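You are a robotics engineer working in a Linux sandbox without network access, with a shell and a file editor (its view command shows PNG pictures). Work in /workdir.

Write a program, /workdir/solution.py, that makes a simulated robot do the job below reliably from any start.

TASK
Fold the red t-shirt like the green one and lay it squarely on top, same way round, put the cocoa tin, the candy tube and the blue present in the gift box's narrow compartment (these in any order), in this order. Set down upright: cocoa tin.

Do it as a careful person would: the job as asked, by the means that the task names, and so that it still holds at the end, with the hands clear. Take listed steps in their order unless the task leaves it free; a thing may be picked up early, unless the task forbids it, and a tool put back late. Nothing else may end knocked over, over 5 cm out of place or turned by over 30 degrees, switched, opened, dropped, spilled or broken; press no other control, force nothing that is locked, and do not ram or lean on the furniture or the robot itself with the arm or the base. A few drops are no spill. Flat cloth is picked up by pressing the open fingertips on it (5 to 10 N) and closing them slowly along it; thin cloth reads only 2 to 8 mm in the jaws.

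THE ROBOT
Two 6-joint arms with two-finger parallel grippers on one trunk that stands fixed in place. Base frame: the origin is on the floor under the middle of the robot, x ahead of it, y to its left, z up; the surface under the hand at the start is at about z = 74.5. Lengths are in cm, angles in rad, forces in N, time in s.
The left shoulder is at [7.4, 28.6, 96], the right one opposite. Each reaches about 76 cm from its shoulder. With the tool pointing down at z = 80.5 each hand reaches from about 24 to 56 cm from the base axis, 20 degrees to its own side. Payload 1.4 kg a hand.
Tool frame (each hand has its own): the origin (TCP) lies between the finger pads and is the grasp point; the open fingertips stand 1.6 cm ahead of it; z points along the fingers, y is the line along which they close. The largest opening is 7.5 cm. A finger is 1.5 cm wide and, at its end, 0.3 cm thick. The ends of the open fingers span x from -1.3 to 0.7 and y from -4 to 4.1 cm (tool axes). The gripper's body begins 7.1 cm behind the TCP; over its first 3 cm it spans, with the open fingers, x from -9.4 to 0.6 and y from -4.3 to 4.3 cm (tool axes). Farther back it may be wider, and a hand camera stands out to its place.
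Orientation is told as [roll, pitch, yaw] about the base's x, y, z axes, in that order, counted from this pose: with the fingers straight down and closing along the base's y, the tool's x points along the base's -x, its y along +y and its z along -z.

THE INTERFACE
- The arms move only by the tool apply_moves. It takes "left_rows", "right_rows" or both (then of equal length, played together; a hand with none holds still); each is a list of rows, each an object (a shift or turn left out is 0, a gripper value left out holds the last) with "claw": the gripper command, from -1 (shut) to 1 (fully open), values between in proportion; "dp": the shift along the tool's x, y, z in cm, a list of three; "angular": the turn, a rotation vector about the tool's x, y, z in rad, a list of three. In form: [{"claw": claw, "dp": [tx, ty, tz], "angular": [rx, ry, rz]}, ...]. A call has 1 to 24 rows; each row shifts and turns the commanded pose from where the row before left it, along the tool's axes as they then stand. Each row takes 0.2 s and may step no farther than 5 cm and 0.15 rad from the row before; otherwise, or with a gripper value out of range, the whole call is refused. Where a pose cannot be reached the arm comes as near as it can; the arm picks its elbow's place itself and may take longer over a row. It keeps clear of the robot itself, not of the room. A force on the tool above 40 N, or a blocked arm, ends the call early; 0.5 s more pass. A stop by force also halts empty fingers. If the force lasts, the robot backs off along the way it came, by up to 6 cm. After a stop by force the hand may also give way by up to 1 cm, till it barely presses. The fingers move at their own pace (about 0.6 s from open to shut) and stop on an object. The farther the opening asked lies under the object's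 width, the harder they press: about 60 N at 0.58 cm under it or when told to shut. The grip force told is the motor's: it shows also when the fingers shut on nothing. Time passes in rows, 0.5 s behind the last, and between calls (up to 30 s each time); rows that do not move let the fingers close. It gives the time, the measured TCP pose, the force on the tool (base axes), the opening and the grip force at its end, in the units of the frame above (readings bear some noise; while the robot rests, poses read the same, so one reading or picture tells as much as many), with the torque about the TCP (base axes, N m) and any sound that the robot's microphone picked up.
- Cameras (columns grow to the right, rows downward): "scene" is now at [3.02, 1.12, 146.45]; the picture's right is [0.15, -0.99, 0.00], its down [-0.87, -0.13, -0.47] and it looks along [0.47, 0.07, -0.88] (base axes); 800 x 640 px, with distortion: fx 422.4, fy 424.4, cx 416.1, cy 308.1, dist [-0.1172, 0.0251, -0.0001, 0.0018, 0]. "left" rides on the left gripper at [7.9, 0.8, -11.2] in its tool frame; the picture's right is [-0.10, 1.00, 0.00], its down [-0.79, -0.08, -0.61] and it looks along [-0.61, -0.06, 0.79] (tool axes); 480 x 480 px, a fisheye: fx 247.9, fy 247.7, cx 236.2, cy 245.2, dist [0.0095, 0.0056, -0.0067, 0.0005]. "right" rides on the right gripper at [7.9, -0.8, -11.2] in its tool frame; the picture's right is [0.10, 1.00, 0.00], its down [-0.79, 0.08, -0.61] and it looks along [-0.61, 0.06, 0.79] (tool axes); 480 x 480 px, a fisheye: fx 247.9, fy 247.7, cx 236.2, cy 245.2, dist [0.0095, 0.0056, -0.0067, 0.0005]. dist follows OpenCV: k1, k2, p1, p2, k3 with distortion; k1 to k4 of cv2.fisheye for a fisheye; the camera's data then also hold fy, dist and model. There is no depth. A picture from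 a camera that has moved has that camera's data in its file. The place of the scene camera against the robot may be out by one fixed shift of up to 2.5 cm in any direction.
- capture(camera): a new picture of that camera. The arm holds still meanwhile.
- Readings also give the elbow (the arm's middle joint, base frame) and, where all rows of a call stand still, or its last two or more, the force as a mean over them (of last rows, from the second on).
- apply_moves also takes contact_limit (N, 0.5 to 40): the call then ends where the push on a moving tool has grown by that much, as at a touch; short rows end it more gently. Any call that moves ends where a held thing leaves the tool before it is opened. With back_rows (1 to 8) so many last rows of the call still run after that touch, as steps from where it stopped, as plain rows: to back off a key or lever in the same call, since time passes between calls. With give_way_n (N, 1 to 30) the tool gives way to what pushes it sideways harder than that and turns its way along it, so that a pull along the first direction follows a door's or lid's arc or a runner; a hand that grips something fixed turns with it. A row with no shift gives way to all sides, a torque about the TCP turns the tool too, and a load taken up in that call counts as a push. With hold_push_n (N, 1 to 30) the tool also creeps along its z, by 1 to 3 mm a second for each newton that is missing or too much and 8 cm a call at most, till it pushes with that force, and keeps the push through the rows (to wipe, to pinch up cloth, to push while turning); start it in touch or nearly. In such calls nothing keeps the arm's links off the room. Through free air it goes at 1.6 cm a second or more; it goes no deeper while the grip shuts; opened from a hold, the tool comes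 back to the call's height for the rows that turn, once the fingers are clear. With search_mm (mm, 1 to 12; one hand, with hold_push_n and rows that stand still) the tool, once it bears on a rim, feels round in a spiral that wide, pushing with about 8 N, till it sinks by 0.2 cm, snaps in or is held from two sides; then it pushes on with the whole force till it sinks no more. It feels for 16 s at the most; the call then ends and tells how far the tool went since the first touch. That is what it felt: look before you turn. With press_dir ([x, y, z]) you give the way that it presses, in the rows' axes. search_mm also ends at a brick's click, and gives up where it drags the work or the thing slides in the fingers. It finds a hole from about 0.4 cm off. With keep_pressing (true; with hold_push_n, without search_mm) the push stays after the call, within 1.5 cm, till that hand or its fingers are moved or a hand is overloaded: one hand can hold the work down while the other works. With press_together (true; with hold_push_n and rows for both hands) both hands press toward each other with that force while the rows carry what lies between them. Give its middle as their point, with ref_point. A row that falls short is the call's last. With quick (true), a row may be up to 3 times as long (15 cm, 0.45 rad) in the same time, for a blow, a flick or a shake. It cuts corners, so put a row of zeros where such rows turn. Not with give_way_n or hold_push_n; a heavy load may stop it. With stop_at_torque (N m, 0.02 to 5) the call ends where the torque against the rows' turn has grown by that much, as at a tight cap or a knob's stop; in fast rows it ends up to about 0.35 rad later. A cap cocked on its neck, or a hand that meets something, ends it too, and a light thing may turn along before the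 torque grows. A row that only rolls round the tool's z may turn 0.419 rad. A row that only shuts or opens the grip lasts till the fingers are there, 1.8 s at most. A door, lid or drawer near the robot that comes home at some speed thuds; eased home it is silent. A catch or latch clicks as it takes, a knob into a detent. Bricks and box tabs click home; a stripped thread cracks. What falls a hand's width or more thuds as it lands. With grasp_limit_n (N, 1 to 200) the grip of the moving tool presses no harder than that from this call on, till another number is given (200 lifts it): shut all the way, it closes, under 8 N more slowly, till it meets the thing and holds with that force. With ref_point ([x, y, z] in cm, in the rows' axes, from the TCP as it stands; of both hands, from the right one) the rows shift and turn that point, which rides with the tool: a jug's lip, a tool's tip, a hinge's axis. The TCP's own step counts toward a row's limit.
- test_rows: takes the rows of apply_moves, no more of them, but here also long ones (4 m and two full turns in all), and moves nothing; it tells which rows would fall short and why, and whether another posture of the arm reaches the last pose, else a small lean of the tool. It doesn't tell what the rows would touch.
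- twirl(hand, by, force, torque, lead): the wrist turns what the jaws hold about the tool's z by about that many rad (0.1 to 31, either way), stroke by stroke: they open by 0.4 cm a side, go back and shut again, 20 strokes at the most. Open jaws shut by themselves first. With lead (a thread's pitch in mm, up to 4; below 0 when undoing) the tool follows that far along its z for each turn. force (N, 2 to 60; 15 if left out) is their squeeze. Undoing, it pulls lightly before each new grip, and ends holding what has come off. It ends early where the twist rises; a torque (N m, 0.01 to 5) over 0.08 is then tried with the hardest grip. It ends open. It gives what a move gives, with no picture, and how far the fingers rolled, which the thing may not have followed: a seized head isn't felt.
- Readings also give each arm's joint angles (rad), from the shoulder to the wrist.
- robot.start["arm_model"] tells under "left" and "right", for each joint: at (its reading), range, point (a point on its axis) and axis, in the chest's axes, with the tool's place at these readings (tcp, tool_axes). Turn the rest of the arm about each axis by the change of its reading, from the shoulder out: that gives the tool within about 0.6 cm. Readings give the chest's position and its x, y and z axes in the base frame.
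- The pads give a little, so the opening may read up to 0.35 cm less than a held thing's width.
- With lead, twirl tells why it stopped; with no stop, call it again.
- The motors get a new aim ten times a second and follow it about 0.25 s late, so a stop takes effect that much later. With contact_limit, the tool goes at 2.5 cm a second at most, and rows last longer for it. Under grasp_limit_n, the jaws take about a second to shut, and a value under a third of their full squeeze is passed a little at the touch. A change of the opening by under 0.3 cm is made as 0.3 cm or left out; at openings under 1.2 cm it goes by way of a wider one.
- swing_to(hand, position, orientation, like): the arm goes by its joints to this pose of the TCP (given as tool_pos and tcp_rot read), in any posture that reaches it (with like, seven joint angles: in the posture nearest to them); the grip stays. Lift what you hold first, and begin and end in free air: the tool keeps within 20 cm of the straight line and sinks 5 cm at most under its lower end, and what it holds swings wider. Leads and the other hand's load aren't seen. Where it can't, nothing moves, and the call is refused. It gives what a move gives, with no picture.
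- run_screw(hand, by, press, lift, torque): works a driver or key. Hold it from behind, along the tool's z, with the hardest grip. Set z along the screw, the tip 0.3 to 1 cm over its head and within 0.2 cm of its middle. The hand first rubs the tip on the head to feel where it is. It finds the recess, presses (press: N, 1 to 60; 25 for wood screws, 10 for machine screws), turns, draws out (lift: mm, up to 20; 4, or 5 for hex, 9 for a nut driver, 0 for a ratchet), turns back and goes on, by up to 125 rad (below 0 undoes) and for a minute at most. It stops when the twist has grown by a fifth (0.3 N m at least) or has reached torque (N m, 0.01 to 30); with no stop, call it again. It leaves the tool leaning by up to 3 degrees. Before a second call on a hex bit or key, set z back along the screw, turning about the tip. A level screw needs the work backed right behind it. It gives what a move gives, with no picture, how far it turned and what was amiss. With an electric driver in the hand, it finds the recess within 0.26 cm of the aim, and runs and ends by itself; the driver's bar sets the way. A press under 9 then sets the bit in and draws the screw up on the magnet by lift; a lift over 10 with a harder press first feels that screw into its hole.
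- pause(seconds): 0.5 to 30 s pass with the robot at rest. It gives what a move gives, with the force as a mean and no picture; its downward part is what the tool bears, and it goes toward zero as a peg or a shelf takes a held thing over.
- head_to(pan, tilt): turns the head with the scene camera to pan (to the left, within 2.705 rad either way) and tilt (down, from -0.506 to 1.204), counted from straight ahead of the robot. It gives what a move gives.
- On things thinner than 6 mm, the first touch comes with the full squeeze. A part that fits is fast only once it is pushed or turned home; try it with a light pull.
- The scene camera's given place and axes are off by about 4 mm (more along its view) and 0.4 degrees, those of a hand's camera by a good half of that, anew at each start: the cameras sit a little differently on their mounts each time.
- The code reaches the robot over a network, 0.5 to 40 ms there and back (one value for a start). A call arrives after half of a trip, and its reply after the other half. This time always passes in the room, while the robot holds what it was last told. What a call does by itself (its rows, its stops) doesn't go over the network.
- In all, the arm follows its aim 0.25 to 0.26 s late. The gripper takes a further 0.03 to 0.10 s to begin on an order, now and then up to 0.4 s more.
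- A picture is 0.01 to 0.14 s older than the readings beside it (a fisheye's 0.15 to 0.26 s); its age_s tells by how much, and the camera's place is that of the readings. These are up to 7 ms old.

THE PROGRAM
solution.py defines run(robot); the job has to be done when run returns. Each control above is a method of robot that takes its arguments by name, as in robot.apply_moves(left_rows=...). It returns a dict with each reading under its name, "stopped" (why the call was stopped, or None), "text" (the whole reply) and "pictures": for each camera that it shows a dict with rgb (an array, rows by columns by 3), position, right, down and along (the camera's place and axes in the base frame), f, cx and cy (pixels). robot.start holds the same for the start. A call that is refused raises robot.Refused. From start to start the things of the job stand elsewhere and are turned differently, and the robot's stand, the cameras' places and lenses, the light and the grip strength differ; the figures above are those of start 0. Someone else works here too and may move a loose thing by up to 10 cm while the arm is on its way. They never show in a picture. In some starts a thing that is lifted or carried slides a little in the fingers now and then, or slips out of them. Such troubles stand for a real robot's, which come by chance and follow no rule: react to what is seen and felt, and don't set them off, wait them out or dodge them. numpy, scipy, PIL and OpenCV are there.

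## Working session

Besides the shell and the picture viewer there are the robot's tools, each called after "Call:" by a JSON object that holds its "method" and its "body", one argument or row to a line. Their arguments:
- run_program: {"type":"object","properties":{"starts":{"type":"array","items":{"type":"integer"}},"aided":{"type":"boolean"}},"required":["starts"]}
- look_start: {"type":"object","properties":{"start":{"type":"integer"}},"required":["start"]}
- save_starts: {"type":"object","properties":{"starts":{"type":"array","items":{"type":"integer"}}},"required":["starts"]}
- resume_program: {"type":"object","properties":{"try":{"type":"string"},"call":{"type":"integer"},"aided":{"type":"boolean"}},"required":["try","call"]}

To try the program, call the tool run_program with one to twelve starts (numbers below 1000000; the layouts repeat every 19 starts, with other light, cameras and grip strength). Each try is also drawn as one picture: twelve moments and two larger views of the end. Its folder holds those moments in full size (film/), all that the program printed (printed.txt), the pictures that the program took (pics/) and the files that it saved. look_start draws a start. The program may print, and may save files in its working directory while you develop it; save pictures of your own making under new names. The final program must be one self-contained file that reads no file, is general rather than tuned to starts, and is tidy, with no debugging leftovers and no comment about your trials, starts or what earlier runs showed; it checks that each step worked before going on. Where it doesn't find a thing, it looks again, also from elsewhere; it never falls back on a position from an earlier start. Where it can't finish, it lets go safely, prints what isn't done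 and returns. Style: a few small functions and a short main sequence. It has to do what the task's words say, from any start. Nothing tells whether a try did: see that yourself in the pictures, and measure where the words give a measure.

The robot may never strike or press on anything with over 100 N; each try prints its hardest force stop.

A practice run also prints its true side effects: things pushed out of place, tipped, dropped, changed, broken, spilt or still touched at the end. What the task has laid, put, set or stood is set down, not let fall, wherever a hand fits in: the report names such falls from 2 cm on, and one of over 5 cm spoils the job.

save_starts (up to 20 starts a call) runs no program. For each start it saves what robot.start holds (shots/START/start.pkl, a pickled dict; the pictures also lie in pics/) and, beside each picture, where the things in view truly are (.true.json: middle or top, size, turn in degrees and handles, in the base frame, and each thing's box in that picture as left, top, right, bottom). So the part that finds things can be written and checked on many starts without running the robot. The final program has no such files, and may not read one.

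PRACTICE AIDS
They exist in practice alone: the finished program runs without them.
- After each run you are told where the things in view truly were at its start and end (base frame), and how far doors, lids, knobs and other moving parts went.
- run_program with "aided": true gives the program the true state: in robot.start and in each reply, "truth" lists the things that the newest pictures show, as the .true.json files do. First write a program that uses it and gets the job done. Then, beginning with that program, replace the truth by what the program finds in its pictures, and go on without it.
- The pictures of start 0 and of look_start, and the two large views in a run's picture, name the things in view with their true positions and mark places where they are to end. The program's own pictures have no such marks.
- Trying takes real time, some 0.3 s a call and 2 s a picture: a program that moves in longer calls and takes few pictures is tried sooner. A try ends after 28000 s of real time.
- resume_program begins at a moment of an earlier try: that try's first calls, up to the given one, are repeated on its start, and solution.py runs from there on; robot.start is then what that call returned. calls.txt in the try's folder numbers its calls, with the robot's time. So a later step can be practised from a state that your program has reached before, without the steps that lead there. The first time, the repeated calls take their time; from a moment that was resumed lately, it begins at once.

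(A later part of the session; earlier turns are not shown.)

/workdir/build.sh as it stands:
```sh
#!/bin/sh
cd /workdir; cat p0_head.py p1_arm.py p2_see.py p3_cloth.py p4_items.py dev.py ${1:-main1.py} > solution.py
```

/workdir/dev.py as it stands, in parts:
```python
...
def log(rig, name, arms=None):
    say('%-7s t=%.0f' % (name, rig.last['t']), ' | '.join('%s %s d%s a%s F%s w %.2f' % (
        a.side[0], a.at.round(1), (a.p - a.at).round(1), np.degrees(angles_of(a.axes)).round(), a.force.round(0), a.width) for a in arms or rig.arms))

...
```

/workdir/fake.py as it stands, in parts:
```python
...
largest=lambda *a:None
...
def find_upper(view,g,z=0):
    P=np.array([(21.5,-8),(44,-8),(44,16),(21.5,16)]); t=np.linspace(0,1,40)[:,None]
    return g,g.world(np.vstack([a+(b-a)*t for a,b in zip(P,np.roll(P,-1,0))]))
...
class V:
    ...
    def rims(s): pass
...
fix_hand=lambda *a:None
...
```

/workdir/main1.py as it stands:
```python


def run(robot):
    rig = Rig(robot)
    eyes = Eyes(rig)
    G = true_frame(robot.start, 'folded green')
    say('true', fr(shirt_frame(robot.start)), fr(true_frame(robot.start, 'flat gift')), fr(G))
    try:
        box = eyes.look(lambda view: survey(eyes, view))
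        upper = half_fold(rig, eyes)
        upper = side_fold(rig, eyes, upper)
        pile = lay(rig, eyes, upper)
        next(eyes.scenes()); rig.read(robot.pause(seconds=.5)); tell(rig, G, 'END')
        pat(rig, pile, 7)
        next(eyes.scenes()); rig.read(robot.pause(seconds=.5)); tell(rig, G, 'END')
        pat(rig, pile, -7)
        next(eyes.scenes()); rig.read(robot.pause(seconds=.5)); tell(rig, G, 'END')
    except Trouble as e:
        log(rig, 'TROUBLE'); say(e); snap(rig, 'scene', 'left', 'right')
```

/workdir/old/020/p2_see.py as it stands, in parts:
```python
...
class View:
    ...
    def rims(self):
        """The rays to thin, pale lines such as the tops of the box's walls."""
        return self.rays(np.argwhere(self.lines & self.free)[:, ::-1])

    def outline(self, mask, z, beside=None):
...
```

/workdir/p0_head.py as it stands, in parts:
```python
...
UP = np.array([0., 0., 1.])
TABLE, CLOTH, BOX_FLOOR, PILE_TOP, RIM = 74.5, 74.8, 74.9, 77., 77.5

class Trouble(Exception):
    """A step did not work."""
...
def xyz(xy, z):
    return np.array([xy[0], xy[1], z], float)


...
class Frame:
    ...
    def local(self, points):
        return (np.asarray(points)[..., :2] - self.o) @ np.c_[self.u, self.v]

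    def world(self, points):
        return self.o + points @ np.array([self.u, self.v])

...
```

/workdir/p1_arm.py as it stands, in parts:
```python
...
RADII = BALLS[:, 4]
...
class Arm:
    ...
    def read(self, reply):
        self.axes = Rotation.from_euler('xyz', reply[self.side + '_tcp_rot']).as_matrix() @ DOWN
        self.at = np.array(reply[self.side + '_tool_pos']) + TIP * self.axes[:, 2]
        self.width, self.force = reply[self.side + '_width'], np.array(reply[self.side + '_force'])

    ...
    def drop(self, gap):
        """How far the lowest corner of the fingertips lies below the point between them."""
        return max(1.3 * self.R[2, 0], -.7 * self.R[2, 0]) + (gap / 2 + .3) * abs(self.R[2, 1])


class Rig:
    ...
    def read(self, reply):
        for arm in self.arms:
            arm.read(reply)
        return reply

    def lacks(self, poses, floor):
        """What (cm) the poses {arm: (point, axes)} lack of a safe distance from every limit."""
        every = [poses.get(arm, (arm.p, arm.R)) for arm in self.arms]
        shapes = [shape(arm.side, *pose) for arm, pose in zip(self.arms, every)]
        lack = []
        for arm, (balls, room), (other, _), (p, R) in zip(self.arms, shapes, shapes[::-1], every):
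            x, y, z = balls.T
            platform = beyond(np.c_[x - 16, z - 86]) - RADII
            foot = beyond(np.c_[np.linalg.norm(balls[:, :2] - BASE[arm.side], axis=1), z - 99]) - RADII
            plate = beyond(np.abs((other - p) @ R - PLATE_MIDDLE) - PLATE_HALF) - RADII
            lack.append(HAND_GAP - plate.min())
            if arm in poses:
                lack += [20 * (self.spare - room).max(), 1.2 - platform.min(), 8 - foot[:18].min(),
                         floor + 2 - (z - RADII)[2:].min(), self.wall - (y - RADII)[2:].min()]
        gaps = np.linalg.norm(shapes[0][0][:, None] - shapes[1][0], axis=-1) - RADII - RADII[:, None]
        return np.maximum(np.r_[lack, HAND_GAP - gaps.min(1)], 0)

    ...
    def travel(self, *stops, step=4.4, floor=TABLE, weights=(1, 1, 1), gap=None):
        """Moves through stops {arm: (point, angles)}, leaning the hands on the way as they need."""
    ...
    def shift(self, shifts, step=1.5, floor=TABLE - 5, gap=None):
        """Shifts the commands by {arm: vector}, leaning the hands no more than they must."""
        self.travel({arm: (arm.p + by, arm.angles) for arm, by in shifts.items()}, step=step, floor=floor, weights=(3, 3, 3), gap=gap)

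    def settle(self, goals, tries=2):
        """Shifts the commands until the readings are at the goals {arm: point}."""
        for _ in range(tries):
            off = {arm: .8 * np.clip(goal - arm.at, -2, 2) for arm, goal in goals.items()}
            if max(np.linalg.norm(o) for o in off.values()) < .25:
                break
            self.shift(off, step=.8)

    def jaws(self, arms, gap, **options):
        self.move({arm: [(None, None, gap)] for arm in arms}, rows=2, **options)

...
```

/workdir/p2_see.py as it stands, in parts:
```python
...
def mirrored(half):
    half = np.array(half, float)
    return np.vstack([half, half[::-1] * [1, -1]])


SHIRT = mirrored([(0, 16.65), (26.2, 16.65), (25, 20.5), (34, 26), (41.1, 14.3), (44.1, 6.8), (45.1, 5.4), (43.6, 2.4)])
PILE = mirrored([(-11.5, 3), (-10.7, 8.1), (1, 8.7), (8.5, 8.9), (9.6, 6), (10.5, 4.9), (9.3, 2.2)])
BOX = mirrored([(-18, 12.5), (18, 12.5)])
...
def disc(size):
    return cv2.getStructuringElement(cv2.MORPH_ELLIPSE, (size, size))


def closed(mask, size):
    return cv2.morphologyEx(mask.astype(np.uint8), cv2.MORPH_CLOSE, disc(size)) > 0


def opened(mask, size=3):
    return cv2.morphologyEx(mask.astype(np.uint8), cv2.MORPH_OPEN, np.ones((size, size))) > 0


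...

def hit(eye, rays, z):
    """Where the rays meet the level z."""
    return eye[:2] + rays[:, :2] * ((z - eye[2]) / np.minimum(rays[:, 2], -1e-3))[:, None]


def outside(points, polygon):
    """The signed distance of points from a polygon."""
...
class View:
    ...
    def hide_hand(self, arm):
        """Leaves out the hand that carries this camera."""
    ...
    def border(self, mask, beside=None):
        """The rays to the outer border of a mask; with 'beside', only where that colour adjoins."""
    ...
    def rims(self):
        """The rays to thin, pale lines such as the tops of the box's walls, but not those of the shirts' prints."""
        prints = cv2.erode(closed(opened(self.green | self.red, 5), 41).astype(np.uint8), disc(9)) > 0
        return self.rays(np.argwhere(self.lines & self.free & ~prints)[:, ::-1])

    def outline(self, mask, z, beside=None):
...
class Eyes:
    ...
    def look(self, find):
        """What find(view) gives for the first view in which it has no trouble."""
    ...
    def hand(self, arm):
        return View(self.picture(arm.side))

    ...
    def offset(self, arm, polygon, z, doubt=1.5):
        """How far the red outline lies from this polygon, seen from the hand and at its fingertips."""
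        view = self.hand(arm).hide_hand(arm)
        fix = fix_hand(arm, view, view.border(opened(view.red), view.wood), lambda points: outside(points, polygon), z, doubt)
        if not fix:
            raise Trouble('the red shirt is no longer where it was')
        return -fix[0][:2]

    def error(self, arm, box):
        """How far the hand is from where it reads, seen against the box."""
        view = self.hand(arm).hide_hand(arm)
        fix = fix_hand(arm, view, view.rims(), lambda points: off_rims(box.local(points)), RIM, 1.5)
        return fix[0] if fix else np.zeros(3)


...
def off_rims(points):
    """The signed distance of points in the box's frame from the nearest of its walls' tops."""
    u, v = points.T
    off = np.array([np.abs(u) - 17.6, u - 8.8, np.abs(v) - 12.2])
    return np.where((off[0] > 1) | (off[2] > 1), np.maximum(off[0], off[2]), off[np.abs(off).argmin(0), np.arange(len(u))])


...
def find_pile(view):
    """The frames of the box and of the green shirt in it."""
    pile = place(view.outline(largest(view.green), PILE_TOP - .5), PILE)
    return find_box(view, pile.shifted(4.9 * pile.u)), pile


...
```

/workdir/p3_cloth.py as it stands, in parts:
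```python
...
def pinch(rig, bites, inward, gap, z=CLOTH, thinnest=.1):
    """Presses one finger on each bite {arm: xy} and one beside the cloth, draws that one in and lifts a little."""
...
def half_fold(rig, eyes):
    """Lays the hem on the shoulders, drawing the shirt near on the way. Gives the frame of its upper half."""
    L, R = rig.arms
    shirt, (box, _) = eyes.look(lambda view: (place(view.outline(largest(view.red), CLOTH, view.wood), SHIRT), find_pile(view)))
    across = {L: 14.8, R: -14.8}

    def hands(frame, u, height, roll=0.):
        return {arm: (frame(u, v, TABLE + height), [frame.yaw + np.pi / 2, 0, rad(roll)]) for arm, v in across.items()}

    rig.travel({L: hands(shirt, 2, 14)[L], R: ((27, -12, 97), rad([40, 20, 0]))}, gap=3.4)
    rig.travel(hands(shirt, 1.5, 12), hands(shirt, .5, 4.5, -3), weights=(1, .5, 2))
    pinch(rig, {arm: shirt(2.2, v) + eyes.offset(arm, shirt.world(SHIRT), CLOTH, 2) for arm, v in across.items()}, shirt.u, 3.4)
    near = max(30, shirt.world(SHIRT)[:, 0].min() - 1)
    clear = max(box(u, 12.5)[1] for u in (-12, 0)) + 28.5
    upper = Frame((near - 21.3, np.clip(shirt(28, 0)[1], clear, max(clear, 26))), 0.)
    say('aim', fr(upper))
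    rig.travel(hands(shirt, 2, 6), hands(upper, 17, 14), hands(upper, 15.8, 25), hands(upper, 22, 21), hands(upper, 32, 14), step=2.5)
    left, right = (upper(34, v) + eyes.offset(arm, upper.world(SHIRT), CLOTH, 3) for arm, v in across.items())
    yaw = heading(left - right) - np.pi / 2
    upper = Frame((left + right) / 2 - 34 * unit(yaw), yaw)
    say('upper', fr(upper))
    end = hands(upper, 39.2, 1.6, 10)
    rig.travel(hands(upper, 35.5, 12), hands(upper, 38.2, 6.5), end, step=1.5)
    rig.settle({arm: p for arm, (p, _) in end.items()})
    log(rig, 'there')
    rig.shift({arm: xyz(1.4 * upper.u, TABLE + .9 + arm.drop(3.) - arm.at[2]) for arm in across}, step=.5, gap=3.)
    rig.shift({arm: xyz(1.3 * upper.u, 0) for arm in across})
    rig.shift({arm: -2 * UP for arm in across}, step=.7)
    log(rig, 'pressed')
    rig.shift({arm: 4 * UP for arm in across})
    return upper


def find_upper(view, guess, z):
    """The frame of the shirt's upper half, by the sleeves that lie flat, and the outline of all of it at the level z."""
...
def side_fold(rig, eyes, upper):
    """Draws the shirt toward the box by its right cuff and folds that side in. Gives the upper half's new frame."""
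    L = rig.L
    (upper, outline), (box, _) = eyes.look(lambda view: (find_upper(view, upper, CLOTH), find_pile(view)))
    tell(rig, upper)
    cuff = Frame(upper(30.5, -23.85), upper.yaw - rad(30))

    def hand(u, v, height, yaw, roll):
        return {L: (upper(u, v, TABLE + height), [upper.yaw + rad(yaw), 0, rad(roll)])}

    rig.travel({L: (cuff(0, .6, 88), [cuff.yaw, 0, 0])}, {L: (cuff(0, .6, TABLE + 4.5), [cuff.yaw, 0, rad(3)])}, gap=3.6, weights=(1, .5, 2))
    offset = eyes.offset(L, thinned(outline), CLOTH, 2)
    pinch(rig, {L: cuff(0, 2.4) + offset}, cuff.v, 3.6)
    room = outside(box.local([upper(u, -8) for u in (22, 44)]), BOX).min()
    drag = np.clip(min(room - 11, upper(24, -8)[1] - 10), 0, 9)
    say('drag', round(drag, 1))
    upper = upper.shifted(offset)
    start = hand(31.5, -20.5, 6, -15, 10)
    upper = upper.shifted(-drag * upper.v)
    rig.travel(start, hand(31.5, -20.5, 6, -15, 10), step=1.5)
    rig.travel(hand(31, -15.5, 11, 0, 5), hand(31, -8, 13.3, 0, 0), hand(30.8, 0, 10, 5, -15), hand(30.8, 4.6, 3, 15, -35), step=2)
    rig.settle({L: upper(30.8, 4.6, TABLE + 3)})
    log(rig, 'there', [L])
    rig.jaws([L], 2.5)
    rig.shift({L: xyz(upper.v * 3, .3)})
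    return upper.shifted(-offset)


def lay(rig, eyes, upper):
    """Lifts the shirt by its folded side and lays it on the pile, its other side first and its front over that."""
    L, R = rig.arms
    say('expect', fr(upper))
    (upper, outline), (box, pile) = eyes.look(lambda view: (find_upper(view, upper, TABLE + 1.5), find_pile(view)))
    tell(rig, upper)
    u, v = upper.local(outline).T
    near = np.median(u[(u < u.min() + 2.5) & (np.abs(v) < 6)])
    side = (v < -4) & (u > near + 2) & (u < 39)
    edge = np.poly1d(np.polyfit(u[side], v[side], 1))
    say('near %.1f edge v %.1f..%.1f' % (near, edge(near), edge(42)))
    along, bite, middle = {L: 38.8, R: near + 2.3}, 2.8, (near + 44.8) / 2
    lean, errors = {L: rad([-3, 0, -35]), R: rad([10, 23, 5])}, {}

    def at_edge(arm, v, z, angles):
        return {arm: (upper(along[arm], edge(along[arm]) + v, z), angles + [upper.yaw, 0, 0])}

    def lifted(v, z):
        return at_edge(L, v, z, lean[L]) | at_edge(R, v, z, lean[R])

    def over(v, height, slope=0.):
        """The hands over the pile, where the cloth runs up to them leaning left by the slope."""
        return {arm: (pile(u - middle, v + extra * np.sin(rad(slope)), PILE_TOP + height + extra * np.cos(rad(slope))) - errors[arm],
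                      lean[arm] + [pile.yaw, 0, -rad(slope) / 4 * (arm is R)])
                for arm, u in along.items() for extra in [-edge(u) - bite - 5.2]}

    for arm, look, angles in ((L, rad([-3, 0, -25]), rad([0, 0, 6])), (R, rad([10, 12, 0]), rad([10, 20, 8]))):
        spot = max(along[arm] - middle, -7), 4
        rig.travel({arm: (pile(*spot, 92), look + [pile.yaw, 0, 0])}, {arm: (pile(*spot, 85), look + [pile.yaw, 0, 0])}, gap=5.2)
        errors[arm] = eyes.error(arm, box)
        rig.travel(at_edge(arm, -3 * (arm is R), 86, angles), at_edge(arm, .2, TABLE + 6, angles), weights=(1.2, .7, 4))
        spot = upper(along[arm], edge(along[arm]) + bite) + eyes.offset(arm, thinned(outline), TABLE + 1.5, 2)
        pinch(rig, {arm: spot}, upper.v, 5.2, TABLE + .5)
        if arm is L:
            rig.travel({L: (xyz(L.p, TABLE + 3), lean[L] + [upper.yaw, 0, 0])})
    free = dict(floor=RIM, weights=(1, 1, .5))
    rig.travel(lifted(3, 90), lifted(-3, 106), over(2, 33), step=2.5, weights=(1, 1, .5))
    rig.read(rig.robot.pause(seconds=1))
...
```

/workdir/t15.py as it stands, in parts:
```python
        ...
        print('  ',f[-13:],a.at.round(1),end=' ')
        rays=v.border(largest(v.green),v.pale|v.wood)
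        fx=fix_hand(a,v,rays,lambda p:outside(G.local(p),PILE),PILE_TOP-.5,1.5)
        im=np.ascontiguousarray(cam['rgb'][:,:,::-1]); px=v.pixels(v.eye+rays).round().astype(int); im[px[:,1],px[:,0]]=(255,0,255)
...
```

View /workdir/v/f4.png

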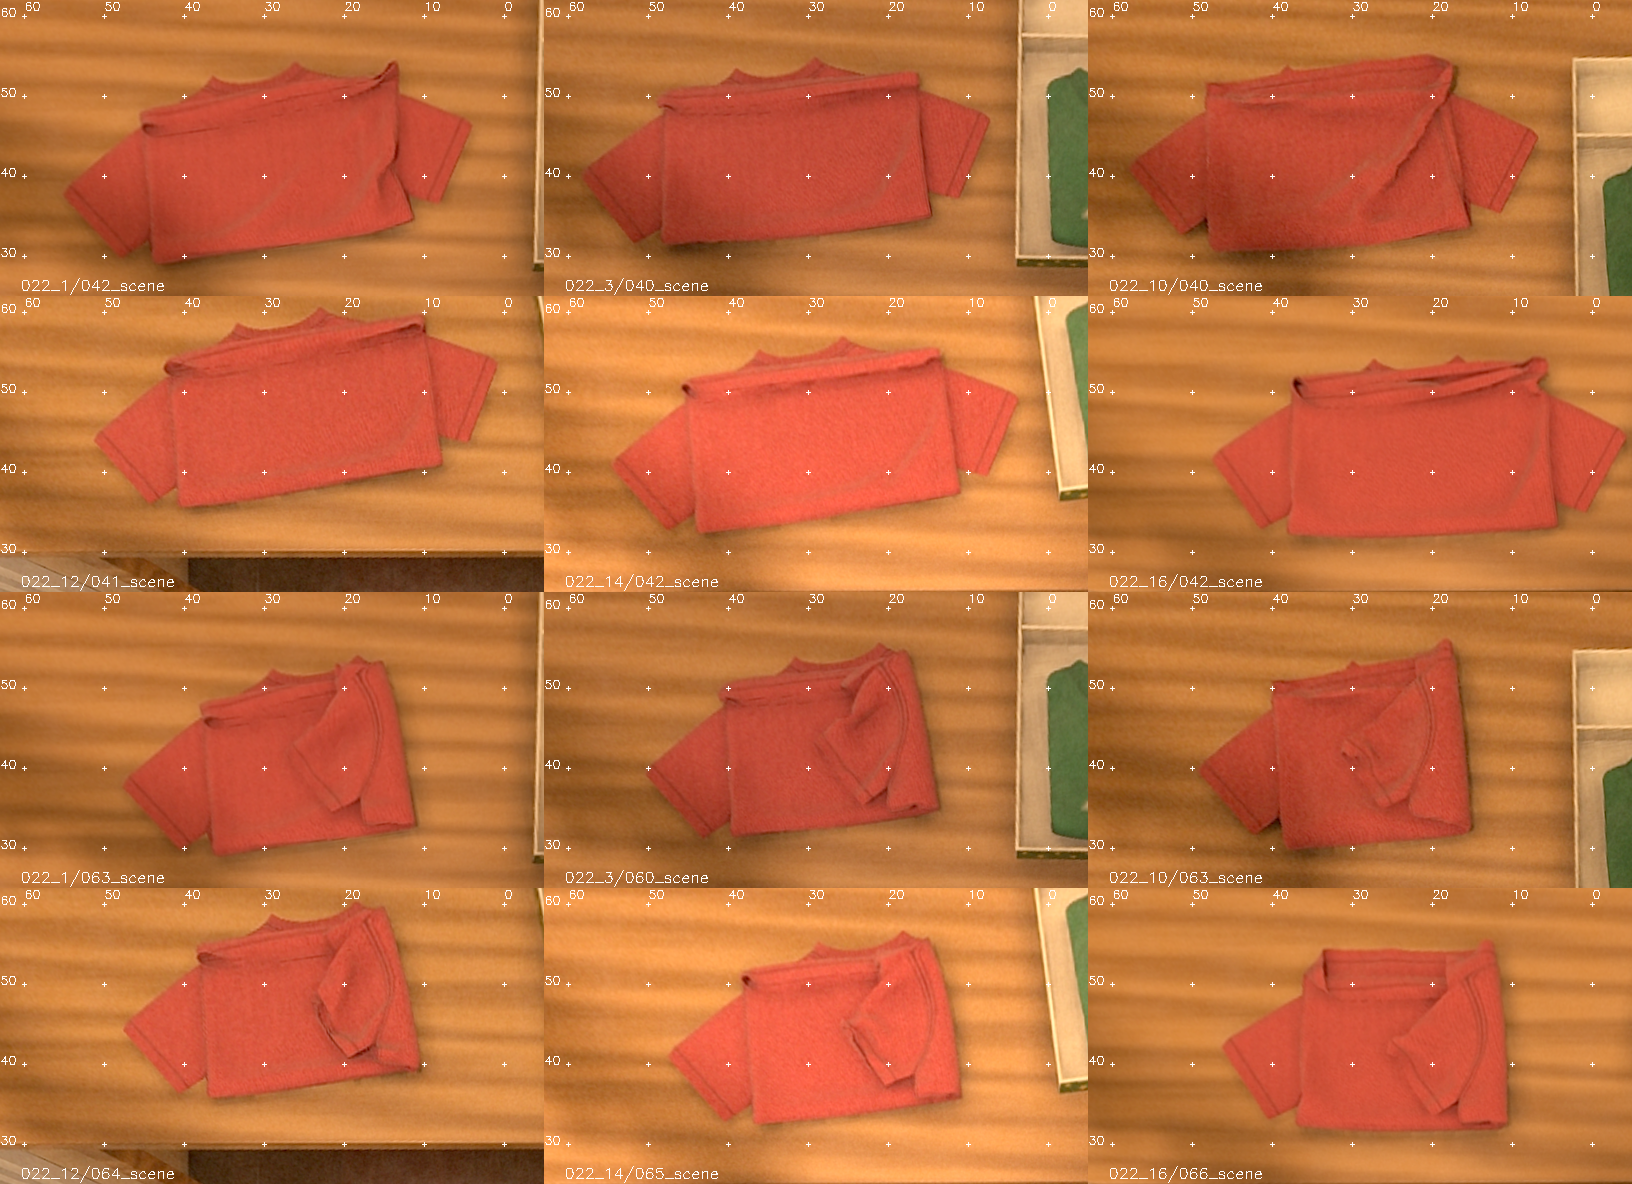

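```bash
cd /workdir; python - <<'EOF'
s=open('p2_see.py').read()
s=s.replace("PILE = mirrored([(-11.5, 3), (-10.7, 8.1), (1, 8.7), (8.5, 8.9), (9.6, 6), (10.5, 4.9), (9.3, 2.2)])","PILE = mirrored([(-11.3, 3), (-10.5, 8.15), (1.2, 8.75), (8.8, 8.95), (9.9, 6), (10.8, 4.9), (9.6, 2.2)])")
s=s.replace('''    def error(self, arm, box):
        """How far the hand is from where it reads, seen against the box."""
        view = self.hand(arm).hide_hand(arm)
        fix = fix_hand(arm, view, view.rims(), lambda points: off_rims(box.local(points)), RIM, 1.5)
        return fix[0] if fix else np.zeros(3)
''','''    def error(self, arm, pile):
        """How far the hand is from where it reads, seen against the green shirt."""
        view = self.hand(arm).hide_hand(arm)
        green = largest(view.green)
        rays = view.border(green, (view.pale | view.wood) & ~core(green))
        fix = fix_hand(arm, view, rays, lambda points: outside(pile.local(points), PILE), PILE_EDGE, 1.5)
        if not fix:
            raise Trouble('the green shirt is no longer where it was')
        return fix[0]
''')
s=s.replace('''def hit(eye''','''def core(mask):
    """The inner part of a mask's convex hull."""
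    hull = np.zeros(mask.shape, np.uint8)
    if mask.any():
        cv2.fillConvexPoly(hull, cv2.convexHull(cv2.findNonZero(mask.astype(np.uint8))), 1)
    return cv2.erode(hull, disc(41)) > 0


def hit(eye''')
s=s.replace('''        """The rays to thin, pale lines such as the tops of the box's walls, but not those of the shirts' prints."""
        prints = cv2.erode(closed(opened(self.green | self.red, 5), 41).astype(np.uint8), disc(9)) > 0
        return self.rays(np.argwhere(self.lines & self.free & ~prints)[:, ::-1])
''','''        """The rays to thin, pale lines such as the tops of the box's walls."""
        return self.rays(np.argwhere(self.lines & self.free)[:, ::-1])
''')
s=s.replace("PILE_TOP - .5","PILE_EDGE")
open('p2_see.py','w').write(s)
s=open('p0_head.py').read()
s=s.replace("TABLE, CLOTH, BOX_FLOOR, PILE_TOP, RIM = 74.5, 74.8, 74.9, 77., 77.5","TABLE, CLOTH, BOX_FLOOR, PILE_EDGE, PILE_TOP, RIM = 74.5, 74.8, 74.9, 76.1, 77., 77.5")
open('p0_head.py','w').write(s)
s=open('p1_arm.py').read()
s=s.replace("self.wall - (y - RADII)[2:].min()]","self.wall - (y - RADII - 2.5 * (x < 10))[2:].min()]")
s=s.replace("2.5 * (x < 10)","np.clip(4 - x / 3, 0, 3)")
open('p1_arm.py','w').write(s)
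s=open('p3_cloth.py').read()
s=s.replace('''    rig.travel(hands(shirt, 1.5, 12), hands(shirt, .5, 4.5, -3), weights=(1, .5, 2))
    pinch(rig, {arm: shirt(2.2, v) + eyes.offset(arm, shirt.world(SHIRT), CLOTH, 2) for arm, v in across.items()}, shirt.u, 3.4)
''','''    rig.travel(hands(shirt, 1.5, 12), hands(shirt, .1, 4.5, -3), weights=(1, .5, 2))
    pinch(rig, {arm: shirt(1.7, v) + eyes.offset(arm, shirt.world(SHIRT), CLOTH, 2) for arm, v in across.items()}, shirt.u, 3.2)
    half = np.linalg.norm(L.at - R.at) / 2 + .3
    across.update({L: half, R: -half})
''').replace("gap=3.4)","gap=3.2)")
a=s.index("    end = hands(upper, 39.2"); b=s.index("    return upper\n\n\ndef find_upper")
s=s[:a]+'''    end = hands(upper, 39.4, 1.6, 15)
    rig.travel(hands(upper, 35.7, 12, 5), hands(upper, 38.4, 6.5, 10), end, step=1.5, weights=(1, .5, 3))
    rig.settle({arm: p for arm, (p, _) in end.items()})
    log(rig, 'there')
    rig.jaws(across, 2.)
    rig.shift({arm: xyz(1.2 * upper.u, TABLE + .5 + arm.drop(2.) - arm.at[2]) for arm in across}, step=.8)
    rig.shift({arm: xyz(2.3 * upper.u, 0) for arm in across}, step=1.)
    log(rig, 'wiped')
'''+s[b:]
s=s.replace("cuff(0, .6, 88)","cuff(0, .3, 88)").replace("cuff(0, .6, TABLE + 4.5)","cuff(0, .3, TABLE + 4.5)").replace("gap=3.6","gap=3.2").replace("cuff(0, 2.4) + offset}, cuff.v, 3.6)","cuff(0, 1.9) + offset}, cuff.v, 3.2)")
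s=s.replace("hand(31.5, -20.5, 6, -15, 10)","hand(32, -21.3, 6, -15, 10)")
s=s.replace('''hand(31, -15.5, 11, 0, 5), hand(31, -8, 13.3, 0, 0), hand(30.8, 0, 10, 5, -15), hand(30.8, 4.6, 3, 15, -35), step=2)
    rig.settle({L: upper(30.8, 4.6, TABLE + 3)})''','''hand(31, -15.5, 11, 0, 5), hand(31, -7.5, 14, 0, 0), hand(30.8, 1.5, 10.5, 5, -15), hand(30.8, 7, 2.5, 15, -40), step=2)
    rig.settle({L: upper(30.8, 7, TABLE + 2.5)})''')
s=s.replace("rig.shift({L: xyz(upper.v * 3, .3)})","rig.shift({L: xyz(upper.v * 3.5, -.3)})")
s=s.replace("spot = max(along[arm] - middle, -7), 4","spot = max(along[arm] - middle, 29 - pile.o[0], -6), 4").replace("eyes.error(arm, box)","eyes.error(arm, pile)")
s=s.replace("(upper, outline), (box, pile) = eyes.look(lambda view: (find_upper(view, upper, TABLE + 1.5)","(upper, outline), (_, pile) = eyes.look(lambda view: (find_upper(view, upper, TABLE + 1.5)")
s=s.replace('''    along, bite, middle =''','''    if STOP: raise Trouble('stop')
    along, bite, middle =''')
open('p3_cloth.py','w').write(s)
EOF
grep -q STOP dev.py || echo "STOP = False" >> dev.py; cp main1.py main5.py; sed -i 's/^def run(robot):/STOP = True\ndef run(robot):/; s/; snap(rig, .scene., .left., .right.)//' main5.py; ./build.sh main5.py; python fake.py 14; sed -i "s/rays=v.border(largest(v.green),v.pale|v.wood)/rays=v.border(largest(v.green),(v.pale|v.wood)\&~core(largest(v.green)))/; s/PILE_TOP-.5/PILE_EDGE/" t15.py; python t15.py runs/022_start{1,3,10,12,14,16} | grep fix | cut -c1-90
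```

```text
14
   t=49
   /067_left.png [ 46.5 -12.4  86.2] fix left [-0.2 -0.4 -0.1] [-3. -3.  3.] 1.0 235
   084_right.png [ 34.3 -12.4  85.4] fix right [-0.  -0.4 -0.7] [ 1. -1. -0.] 1.0 334
   /064_left.png [46.9 -4.6 84.9] fix left [-0.3  0.6 -0.2] [ 3. -1.  2.] 1.0 249
   080_right.png [34.9 -4.7 85.9] fix right [-0.1 -0.6 -0.8] [ 1. -0. -4.] 1.0 389
   /067_left.png [36.5 -6.  85.6] fix left [-0.4 -0.8 -0.4] [ 0. -7. -2.] 1.0 253
   083_right.png [22.9 -6.6 85.5] fix right [-1.3  0.9 -0.8] [ 3. -5. -2.] 0.91 267
   /068_left.png [ 53.5 -13.9  85.5] fix left [-0.7  1.2 -0.5] [ 3.  2. -0.] 1.0 330
   085_right.png [ 41.8 -16.   85.9] fix right [-0.3 -0.5 -0.5] [-1. -2.  2.] 1.0 213
   /069_left.png [55.6 -7.2 85.6] fix left [-0.6  0.4 -1. ] [ 5. -4. -1.] 1.0 393
   086_right.png [43.4 -9.1 85.8] fix right [-0.5 -1.2 -0.8] [-2.  0.  0.] 1.0 208
   /070_left.png [ 54.6 -17.4  85.5] fix left [-0.1  0.2 -0.7] [-2. -3.  2.] 1.0 360
   086_right.png [ 42.7 -15.2  85.5] fix right [-0.4  0.2 -0.3] [-3. -3.  1.] 1.0 220
```

```bash
cd /workdir; sed -i 's/outside(pile.local(points), PILE), PILE_EDGE, 1.5)/outside(pile.local(points), PILE), PILE_TOP - .3, 1.5)/' p2_see.py; ./build.sh main5.py
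```

```text
(no output)
```

Call:
{"method": "run_program", "body": {
  "starts": [1,3,10,12,14,16],
  "aided": true
}}

```text
start 1: the program ran to its end; ended at 73 s after 49 calls; force stops 0; side effects: none; picture: runs/023_start1/film.png
truly, at the start (base frame, cm): red t-shirt middle [48.6, 35.6, 74.7], its own corners (two of the hem, then the upper outer ends) [[23.9, 21.3, 74.7], [27.2, 54.5, 74.7], [62.5, 59.6, 74.8], [57.6, 9.4, 74.8]], the middle of its top edge [68.8, 33.7, 74.7], 100% lying open; cocoa tin middle [33.6, -35.4, 77.5], turned -82.0 degrees; gift box's narrow compartment top [59.4, -17.8, 74.9], turned -92.0 degrees; candy tube middle [23.4, -30.9, 78.2], turned -173.0 degrees; blue present middle [43.1, -35.5, 76.3], turned 79.0 degrees; folded green t-shirt middle [41.3, -17.3, 75.9], turned -92.0 degrees; flat gift box middle [46.2, -17.4, 76.0], turned -92.0 degrees
truly, at the end (base frame, cm): red t-shirt middle [42.5, 23.4, 75.4], its own corners (two of the hem, then the upper outer ends) [[53.0, 15.0, 75.3], [51.2, 33.8, 76.5], [41.8, 45.7, 74.7], [43.4, 26.3, 76.7]], the middle of its top edge [53.6, 21.8, 74.7], 43% lying open; cocoa tin middle [33.6, -35.4, 77.5], turned -82.0 degrees; gift box's narrow compartment top [59.4, -17.8, 74.9], turned -92.0 degrees; candy tube middle [23.4, -30.9, 78.2], turned -173.0 degrees; blue present middle [43.1, -35.5, 76.3], turned 79.0 degrees; folded green t-shirt middle [41.3, -17.3, 75.9], turned -92.0 degrees; flat gift box middle [46.2, -17.4, 76.0], turned -92.0 degrees

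start 3: the program ran to its end; ended at 78 s after 49 calls; force stops 0; side effects: none; picture: runs/023_start3/film.png
truly, at the start (base frame, cm): red t-shirt middle [54.9, 36.4, 74.7], its own corners (two of the hem, then the upper outer ends) [[33.8, 17.2, 74.7], [30.0, 50.3, 74.7], [63.5, 62.7, 74.8], [69.2, 12.6, 74.8]], the middle of its top edge [75.1, 38.7, 74.7], 100% lying open; cocoa tin middle [51.3, -30.1, 77.5], turned 14.0 degrees; gift box's narrow compartment top [59.5, -9.4, 74.9], turned -91.0 degrees; candy tube middle [27.5, -27.6, 78.2], turned -157.0 degrees; blue present middle [37.7, -34.1, 76.3], turned -26.0 degrees; folded green t-shirt middle [41.4, -9.1, 75.9], turned -91.0 degrees; flat gift box middle [46.3, -9.2, 76.0], turned -91.0 degrees
truly, at the end (base frame, cm): red t-shirt middle [41.7, 25.7, 75.4], its own corners (two of the hem, then the upper outer ends) [[52.8, 20.6, 75.3], [53.7, 37.5, 75.6], [41.3, 47.4, 74.7], [42.0, 29.6, 77.2]], the middle of its top edge [52.1, 23.0, 74.7], 42% lying open; cocoa tin middle [51.3, -30.1, 77.5], turned 14.0 degrees; gift box's narrow compartment top [59.5, -9.4, 74.9], turned -91.0 degrees; candy tube middle [27.5, -27.6, 78.2], turned -157.0 degrees; blue present middle [37.7, -34.1, 76.3], turned -26.0 degrees; folded green t-shirt middle [41.2, -9.5, 75.9], turned -92.0 degrees

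start 10: the program ran to its end; ended at 75 s after 50 calls; force stops 0; side effects: none; picture: runs/023_start10/film.png
truly, at the start (base frame, cm): red t-shirt middle [45.0, 30.3, 74.7], its own corners (two of the hem, then the upper outer ends) [[21.3, 14.4, 74.7], [22.5, 47.7, 74.7], [57.4, 55.1, 74.8], [55.6, 4.7, 74.8]], the middle of its top edge [65.3, 29.6, 74.7], 100% lying open; cocoa tin middle [21.1, -32.1, 77.5], turned 86.0 degrees; gift box's narrow compartment top [48.3, -9.9, 74.9], turned -89.0 degrees; candy tube middle [37.9, -28.5, 78.2], turned 172.0 degrees; blue present middle [46.2, -35.1, 76.3], turned -108.0 degrees; folded green t-shirt middle [30.1, -10.2, 75.9], turned -90.0 degrees; flat gift box middle [35.0, -10.1, 76.0], turned -89.0 degrees
truly, at the end (base frame, cm): red t-shirt middle [40.3, 28.4, 75.6], its own corners (two of the hem, then the upper outer ends) [[50.4, 20.0, 75.6], [51.8, 38.9, 75.6], [42.1, 49.7, 74.7], [41.4, 33.0, 76.9]], the middle of its top edge [50.8, 24.5, 74.7], 40% lying open; cocoa tin middle [21.1, -32.1, 77.5], turned 86.0 degrees; gift box's narrow compartment top [48.3, -9.9, 74.9], turned -89.0 degrees; candy tube middle [37.9, -28.5, 78.2], turned 172.0 degrees; blue present middle [46.2, -35.1, 76.3], turned -108.0 degrees; folded green t-shirt middle [30.1, -10.2, 75.9], turned -90.0 degrees; flat gift box middle [35.0, -10.1, 76.0], turned -89.0 degrees

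start 12: the program ran to its end; ended at 76 s after 52 calls; force stops 0; side effects: none; picture: runs/023_start12/film.png
truly, at the start (base frame, cm): red t-shirt middle [57.6, 34.0, 74.7], its own corners (two of the hem, then the upper outer ends) [[33.2, 19.3, 74.7], [35.8, 52.5, 74.7], [71.0, 58.3, 74.8], [67.1, 8.0, 74.8]], the middle of its top edge [77.8, 32.5, 74.7], 100% lying open; cocoa tin middle [33.1, -38.5, 77.5], turned 88.0 degrees; gift box's narrow compartment top [66.2, -15.6, 74.9], turned -79.0 degrees; candy tube middle [39.5, -41.2, 78.2], turned 111.0 degrees; blue present middle [53.7, -40.6, 76.3], turned 122.0 degrees; folded green t-shirt middle [48.4, -19.1, 75.9], turned -79.0 degrees; flat gift box middle [53.2, -18.1, 76.0], turned -79.0 degrees
truly, at the end (base frame, cm): red t-shirt middle [46.1, 23.1, 75.4], its own corners (two of the hem, then the upper outer ends) [[55.6, 21.2, 76.0], [56.9, 36.8, 75.7], [45.0, 45.5, 74.8], [46.4, 24.6, 77.0]], the middle of its top edge [56.9, 21.7, 74.7], 44% lying open; cocoa tin middle [33.1, -38.5, 77.5], turned 88.0 degrees; gift box's narrow compartment top [66.2, -15.6, 74.9], turned -79.0 degrees; candy tube middle [39.5, -41.2, 78.2], turned 111.0 degrees; blue present middle [53.7, -40.6, 76.3], turned 122.0 degrees; folded green t-shirt middle [48.4, -19.1, 75.9], turned -79.0 degrees

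start 14: the program ran to its end; ended at 78 s after 51 calls; force stops 0; side effects: none; picture: runs/023_start14/film.png
truly, at the start (base frame, cm): red t-shirt middle [54.1, 32.3, 74.7], its own corners (two of the hem, then the upper outer ends) [[30.1, 16.9, 74.7], [31.9, 50.1, 74.7], [66.9, 56.8, 74.8], [64.2, 6.4, 74.8]], the middle of its top edge [74.4, 31.2, 74.7], 100% lying open; cocoa tin middle [53.6, -35.0, 77.5], turned 94.0 degrees; gift box's narrow compartment top [68.0, -10.5, 74.9], turned -83.0 degrees; candy tube middle [29.4, -20.3, 78.2], turned 56.0 degrees; blue present middle [31.1, -31.9, 76.3], turned -124.0 degrees; folded green t-shirt middle [50.0, -12.7, 75.9], turned -84.0 degrees; flat gift box middle [54.9, -12.1, 76.0], turned -83.0 degrees
truly, at the end (base frame, cm): red t-shirt middle [41.9, 23.9, 75.4], its own corners (two of the hem, then the upper outer ends) [[53.1, 19.6, 76.4], [49.3, 36.6, 76.2], [41.1, 45.9, 74.7], [42.1, 26.1, 77.7]], the middle of its top edge [52.9, 21.9, 74.7], 41% lying open; cocoa tin middle [53.6, -35.0, 77.5], turned 94.0 degrees; gift box's narrow compartment top [68.0, -10.5, 74.9], turned -83.0 degrees; candy tube middle [29.4, -20.3, 78.2], turned 56.0 degrees; blue present middle [31.1, -31.9, 76.3], turned -124.0 degrees

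start 16: the program ran to its end; ended at 71 s after 51 calls; force stops 0; side effects: none; picture: runs/023_start16/film.png
truly, at the start (base frame, cm): red t-shirt middle [53.6, 21.2, 74.7], its own corners (two of the hem, then the upper outer ends) [[32.2, 2.3, 74.7], [28.9, 35.4, 74.7], [62.5, 47.4, 74.8], [67.5, -2.8, 74.8]], the middle of its top edge [73.8, 23.2, 74.7], 100% lying open; cocoa tin middle [33.8, -44.0, 77.5], turned 58.0 degrees; gift box's narrow compartment top [65.6, -24.5, 74.9], turned -104.0 degrees; candy tube middle [56.2, -45.7, 78.2], turned -141.0 degrees; blue present middle [43.4, -45.0, 76.3], turned -163.0 degrees; folded green t-shirt middle [47.9, -20.2, 75.9], turned -104.0 degrees; flat gift box middle [52.7, -21.4, 76.0], turned -104.0 degrees
truly, at the end (base frame, cm): red t-shirt middle [42.0, 23.7, 75.4], its own corners (two of the hem, then the upper outer ends) [[50.2, 20.9, 75.8], [50.0, 36.1, 77.0], [41.9, 46.0, 74.7], [42.2, 26.2, 76.5]], the middle of its top edge [52.5, 21.5, 74.7], 41% lying open; cocoa tin middle [33.8, -44.0, 77.5], turned 58.0 degrees; gift box's narrow compartment top [65.6, -24.5, 74.9], turned -104.0 degrees; candy tube middle [56.2, -45.7, 78.2], turned -141.0 degrees; blue present middle [43.4, -45.0, 76.3], turned -163.0 degrees; folded green t-shirt middle [47.9, -20.2, 75.9], turned -104.0 degrees
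```

```bash
cd /workdir; ls; wc -l p0_head.py p1_arm.py p2_see.py p3_cloth.py p4_items.py dev.py main*.py
```

```text
build.sh
cal1.py
cal2.py
cal3.py
camerr.py
col.py
crop.py
des.py
dev.py
exp1.py
exp2.py
exp3.py
exp4.py
exp5.py
exp6.py
exp7.py
fake.py
fin.py
fitcol.py
fitcol2.py
fitcol3.py
kin.py
lib.py
lib2.py
main1.py
main2.py
main3.py
main4.py
main5.py
mont.py
old
ort.py
p0_head.py
p1_arm.py
p2_see.py
p3_cloth.py
p4_items.py
pics
plans.sh
runs
shots
solution.py
start0
t1.py
t10.py
t11.py
t12.py
t13.py
t14.py
t15.py
t2.py
t3.py
t4.py
t5.py
t6.py
t7.py
t8.py
t9.py
tl.py
v
vis.py
   61 p0_head.py
  219 p1_arm.py
  281 p2_see.py
  159 p3_cloth.py
  335 p4_items.py
   41 dev.py
   19 main1.py
   12 main2.py
   15 main3.py
   29 main4.py
   20 main5.py
 1191 total
```

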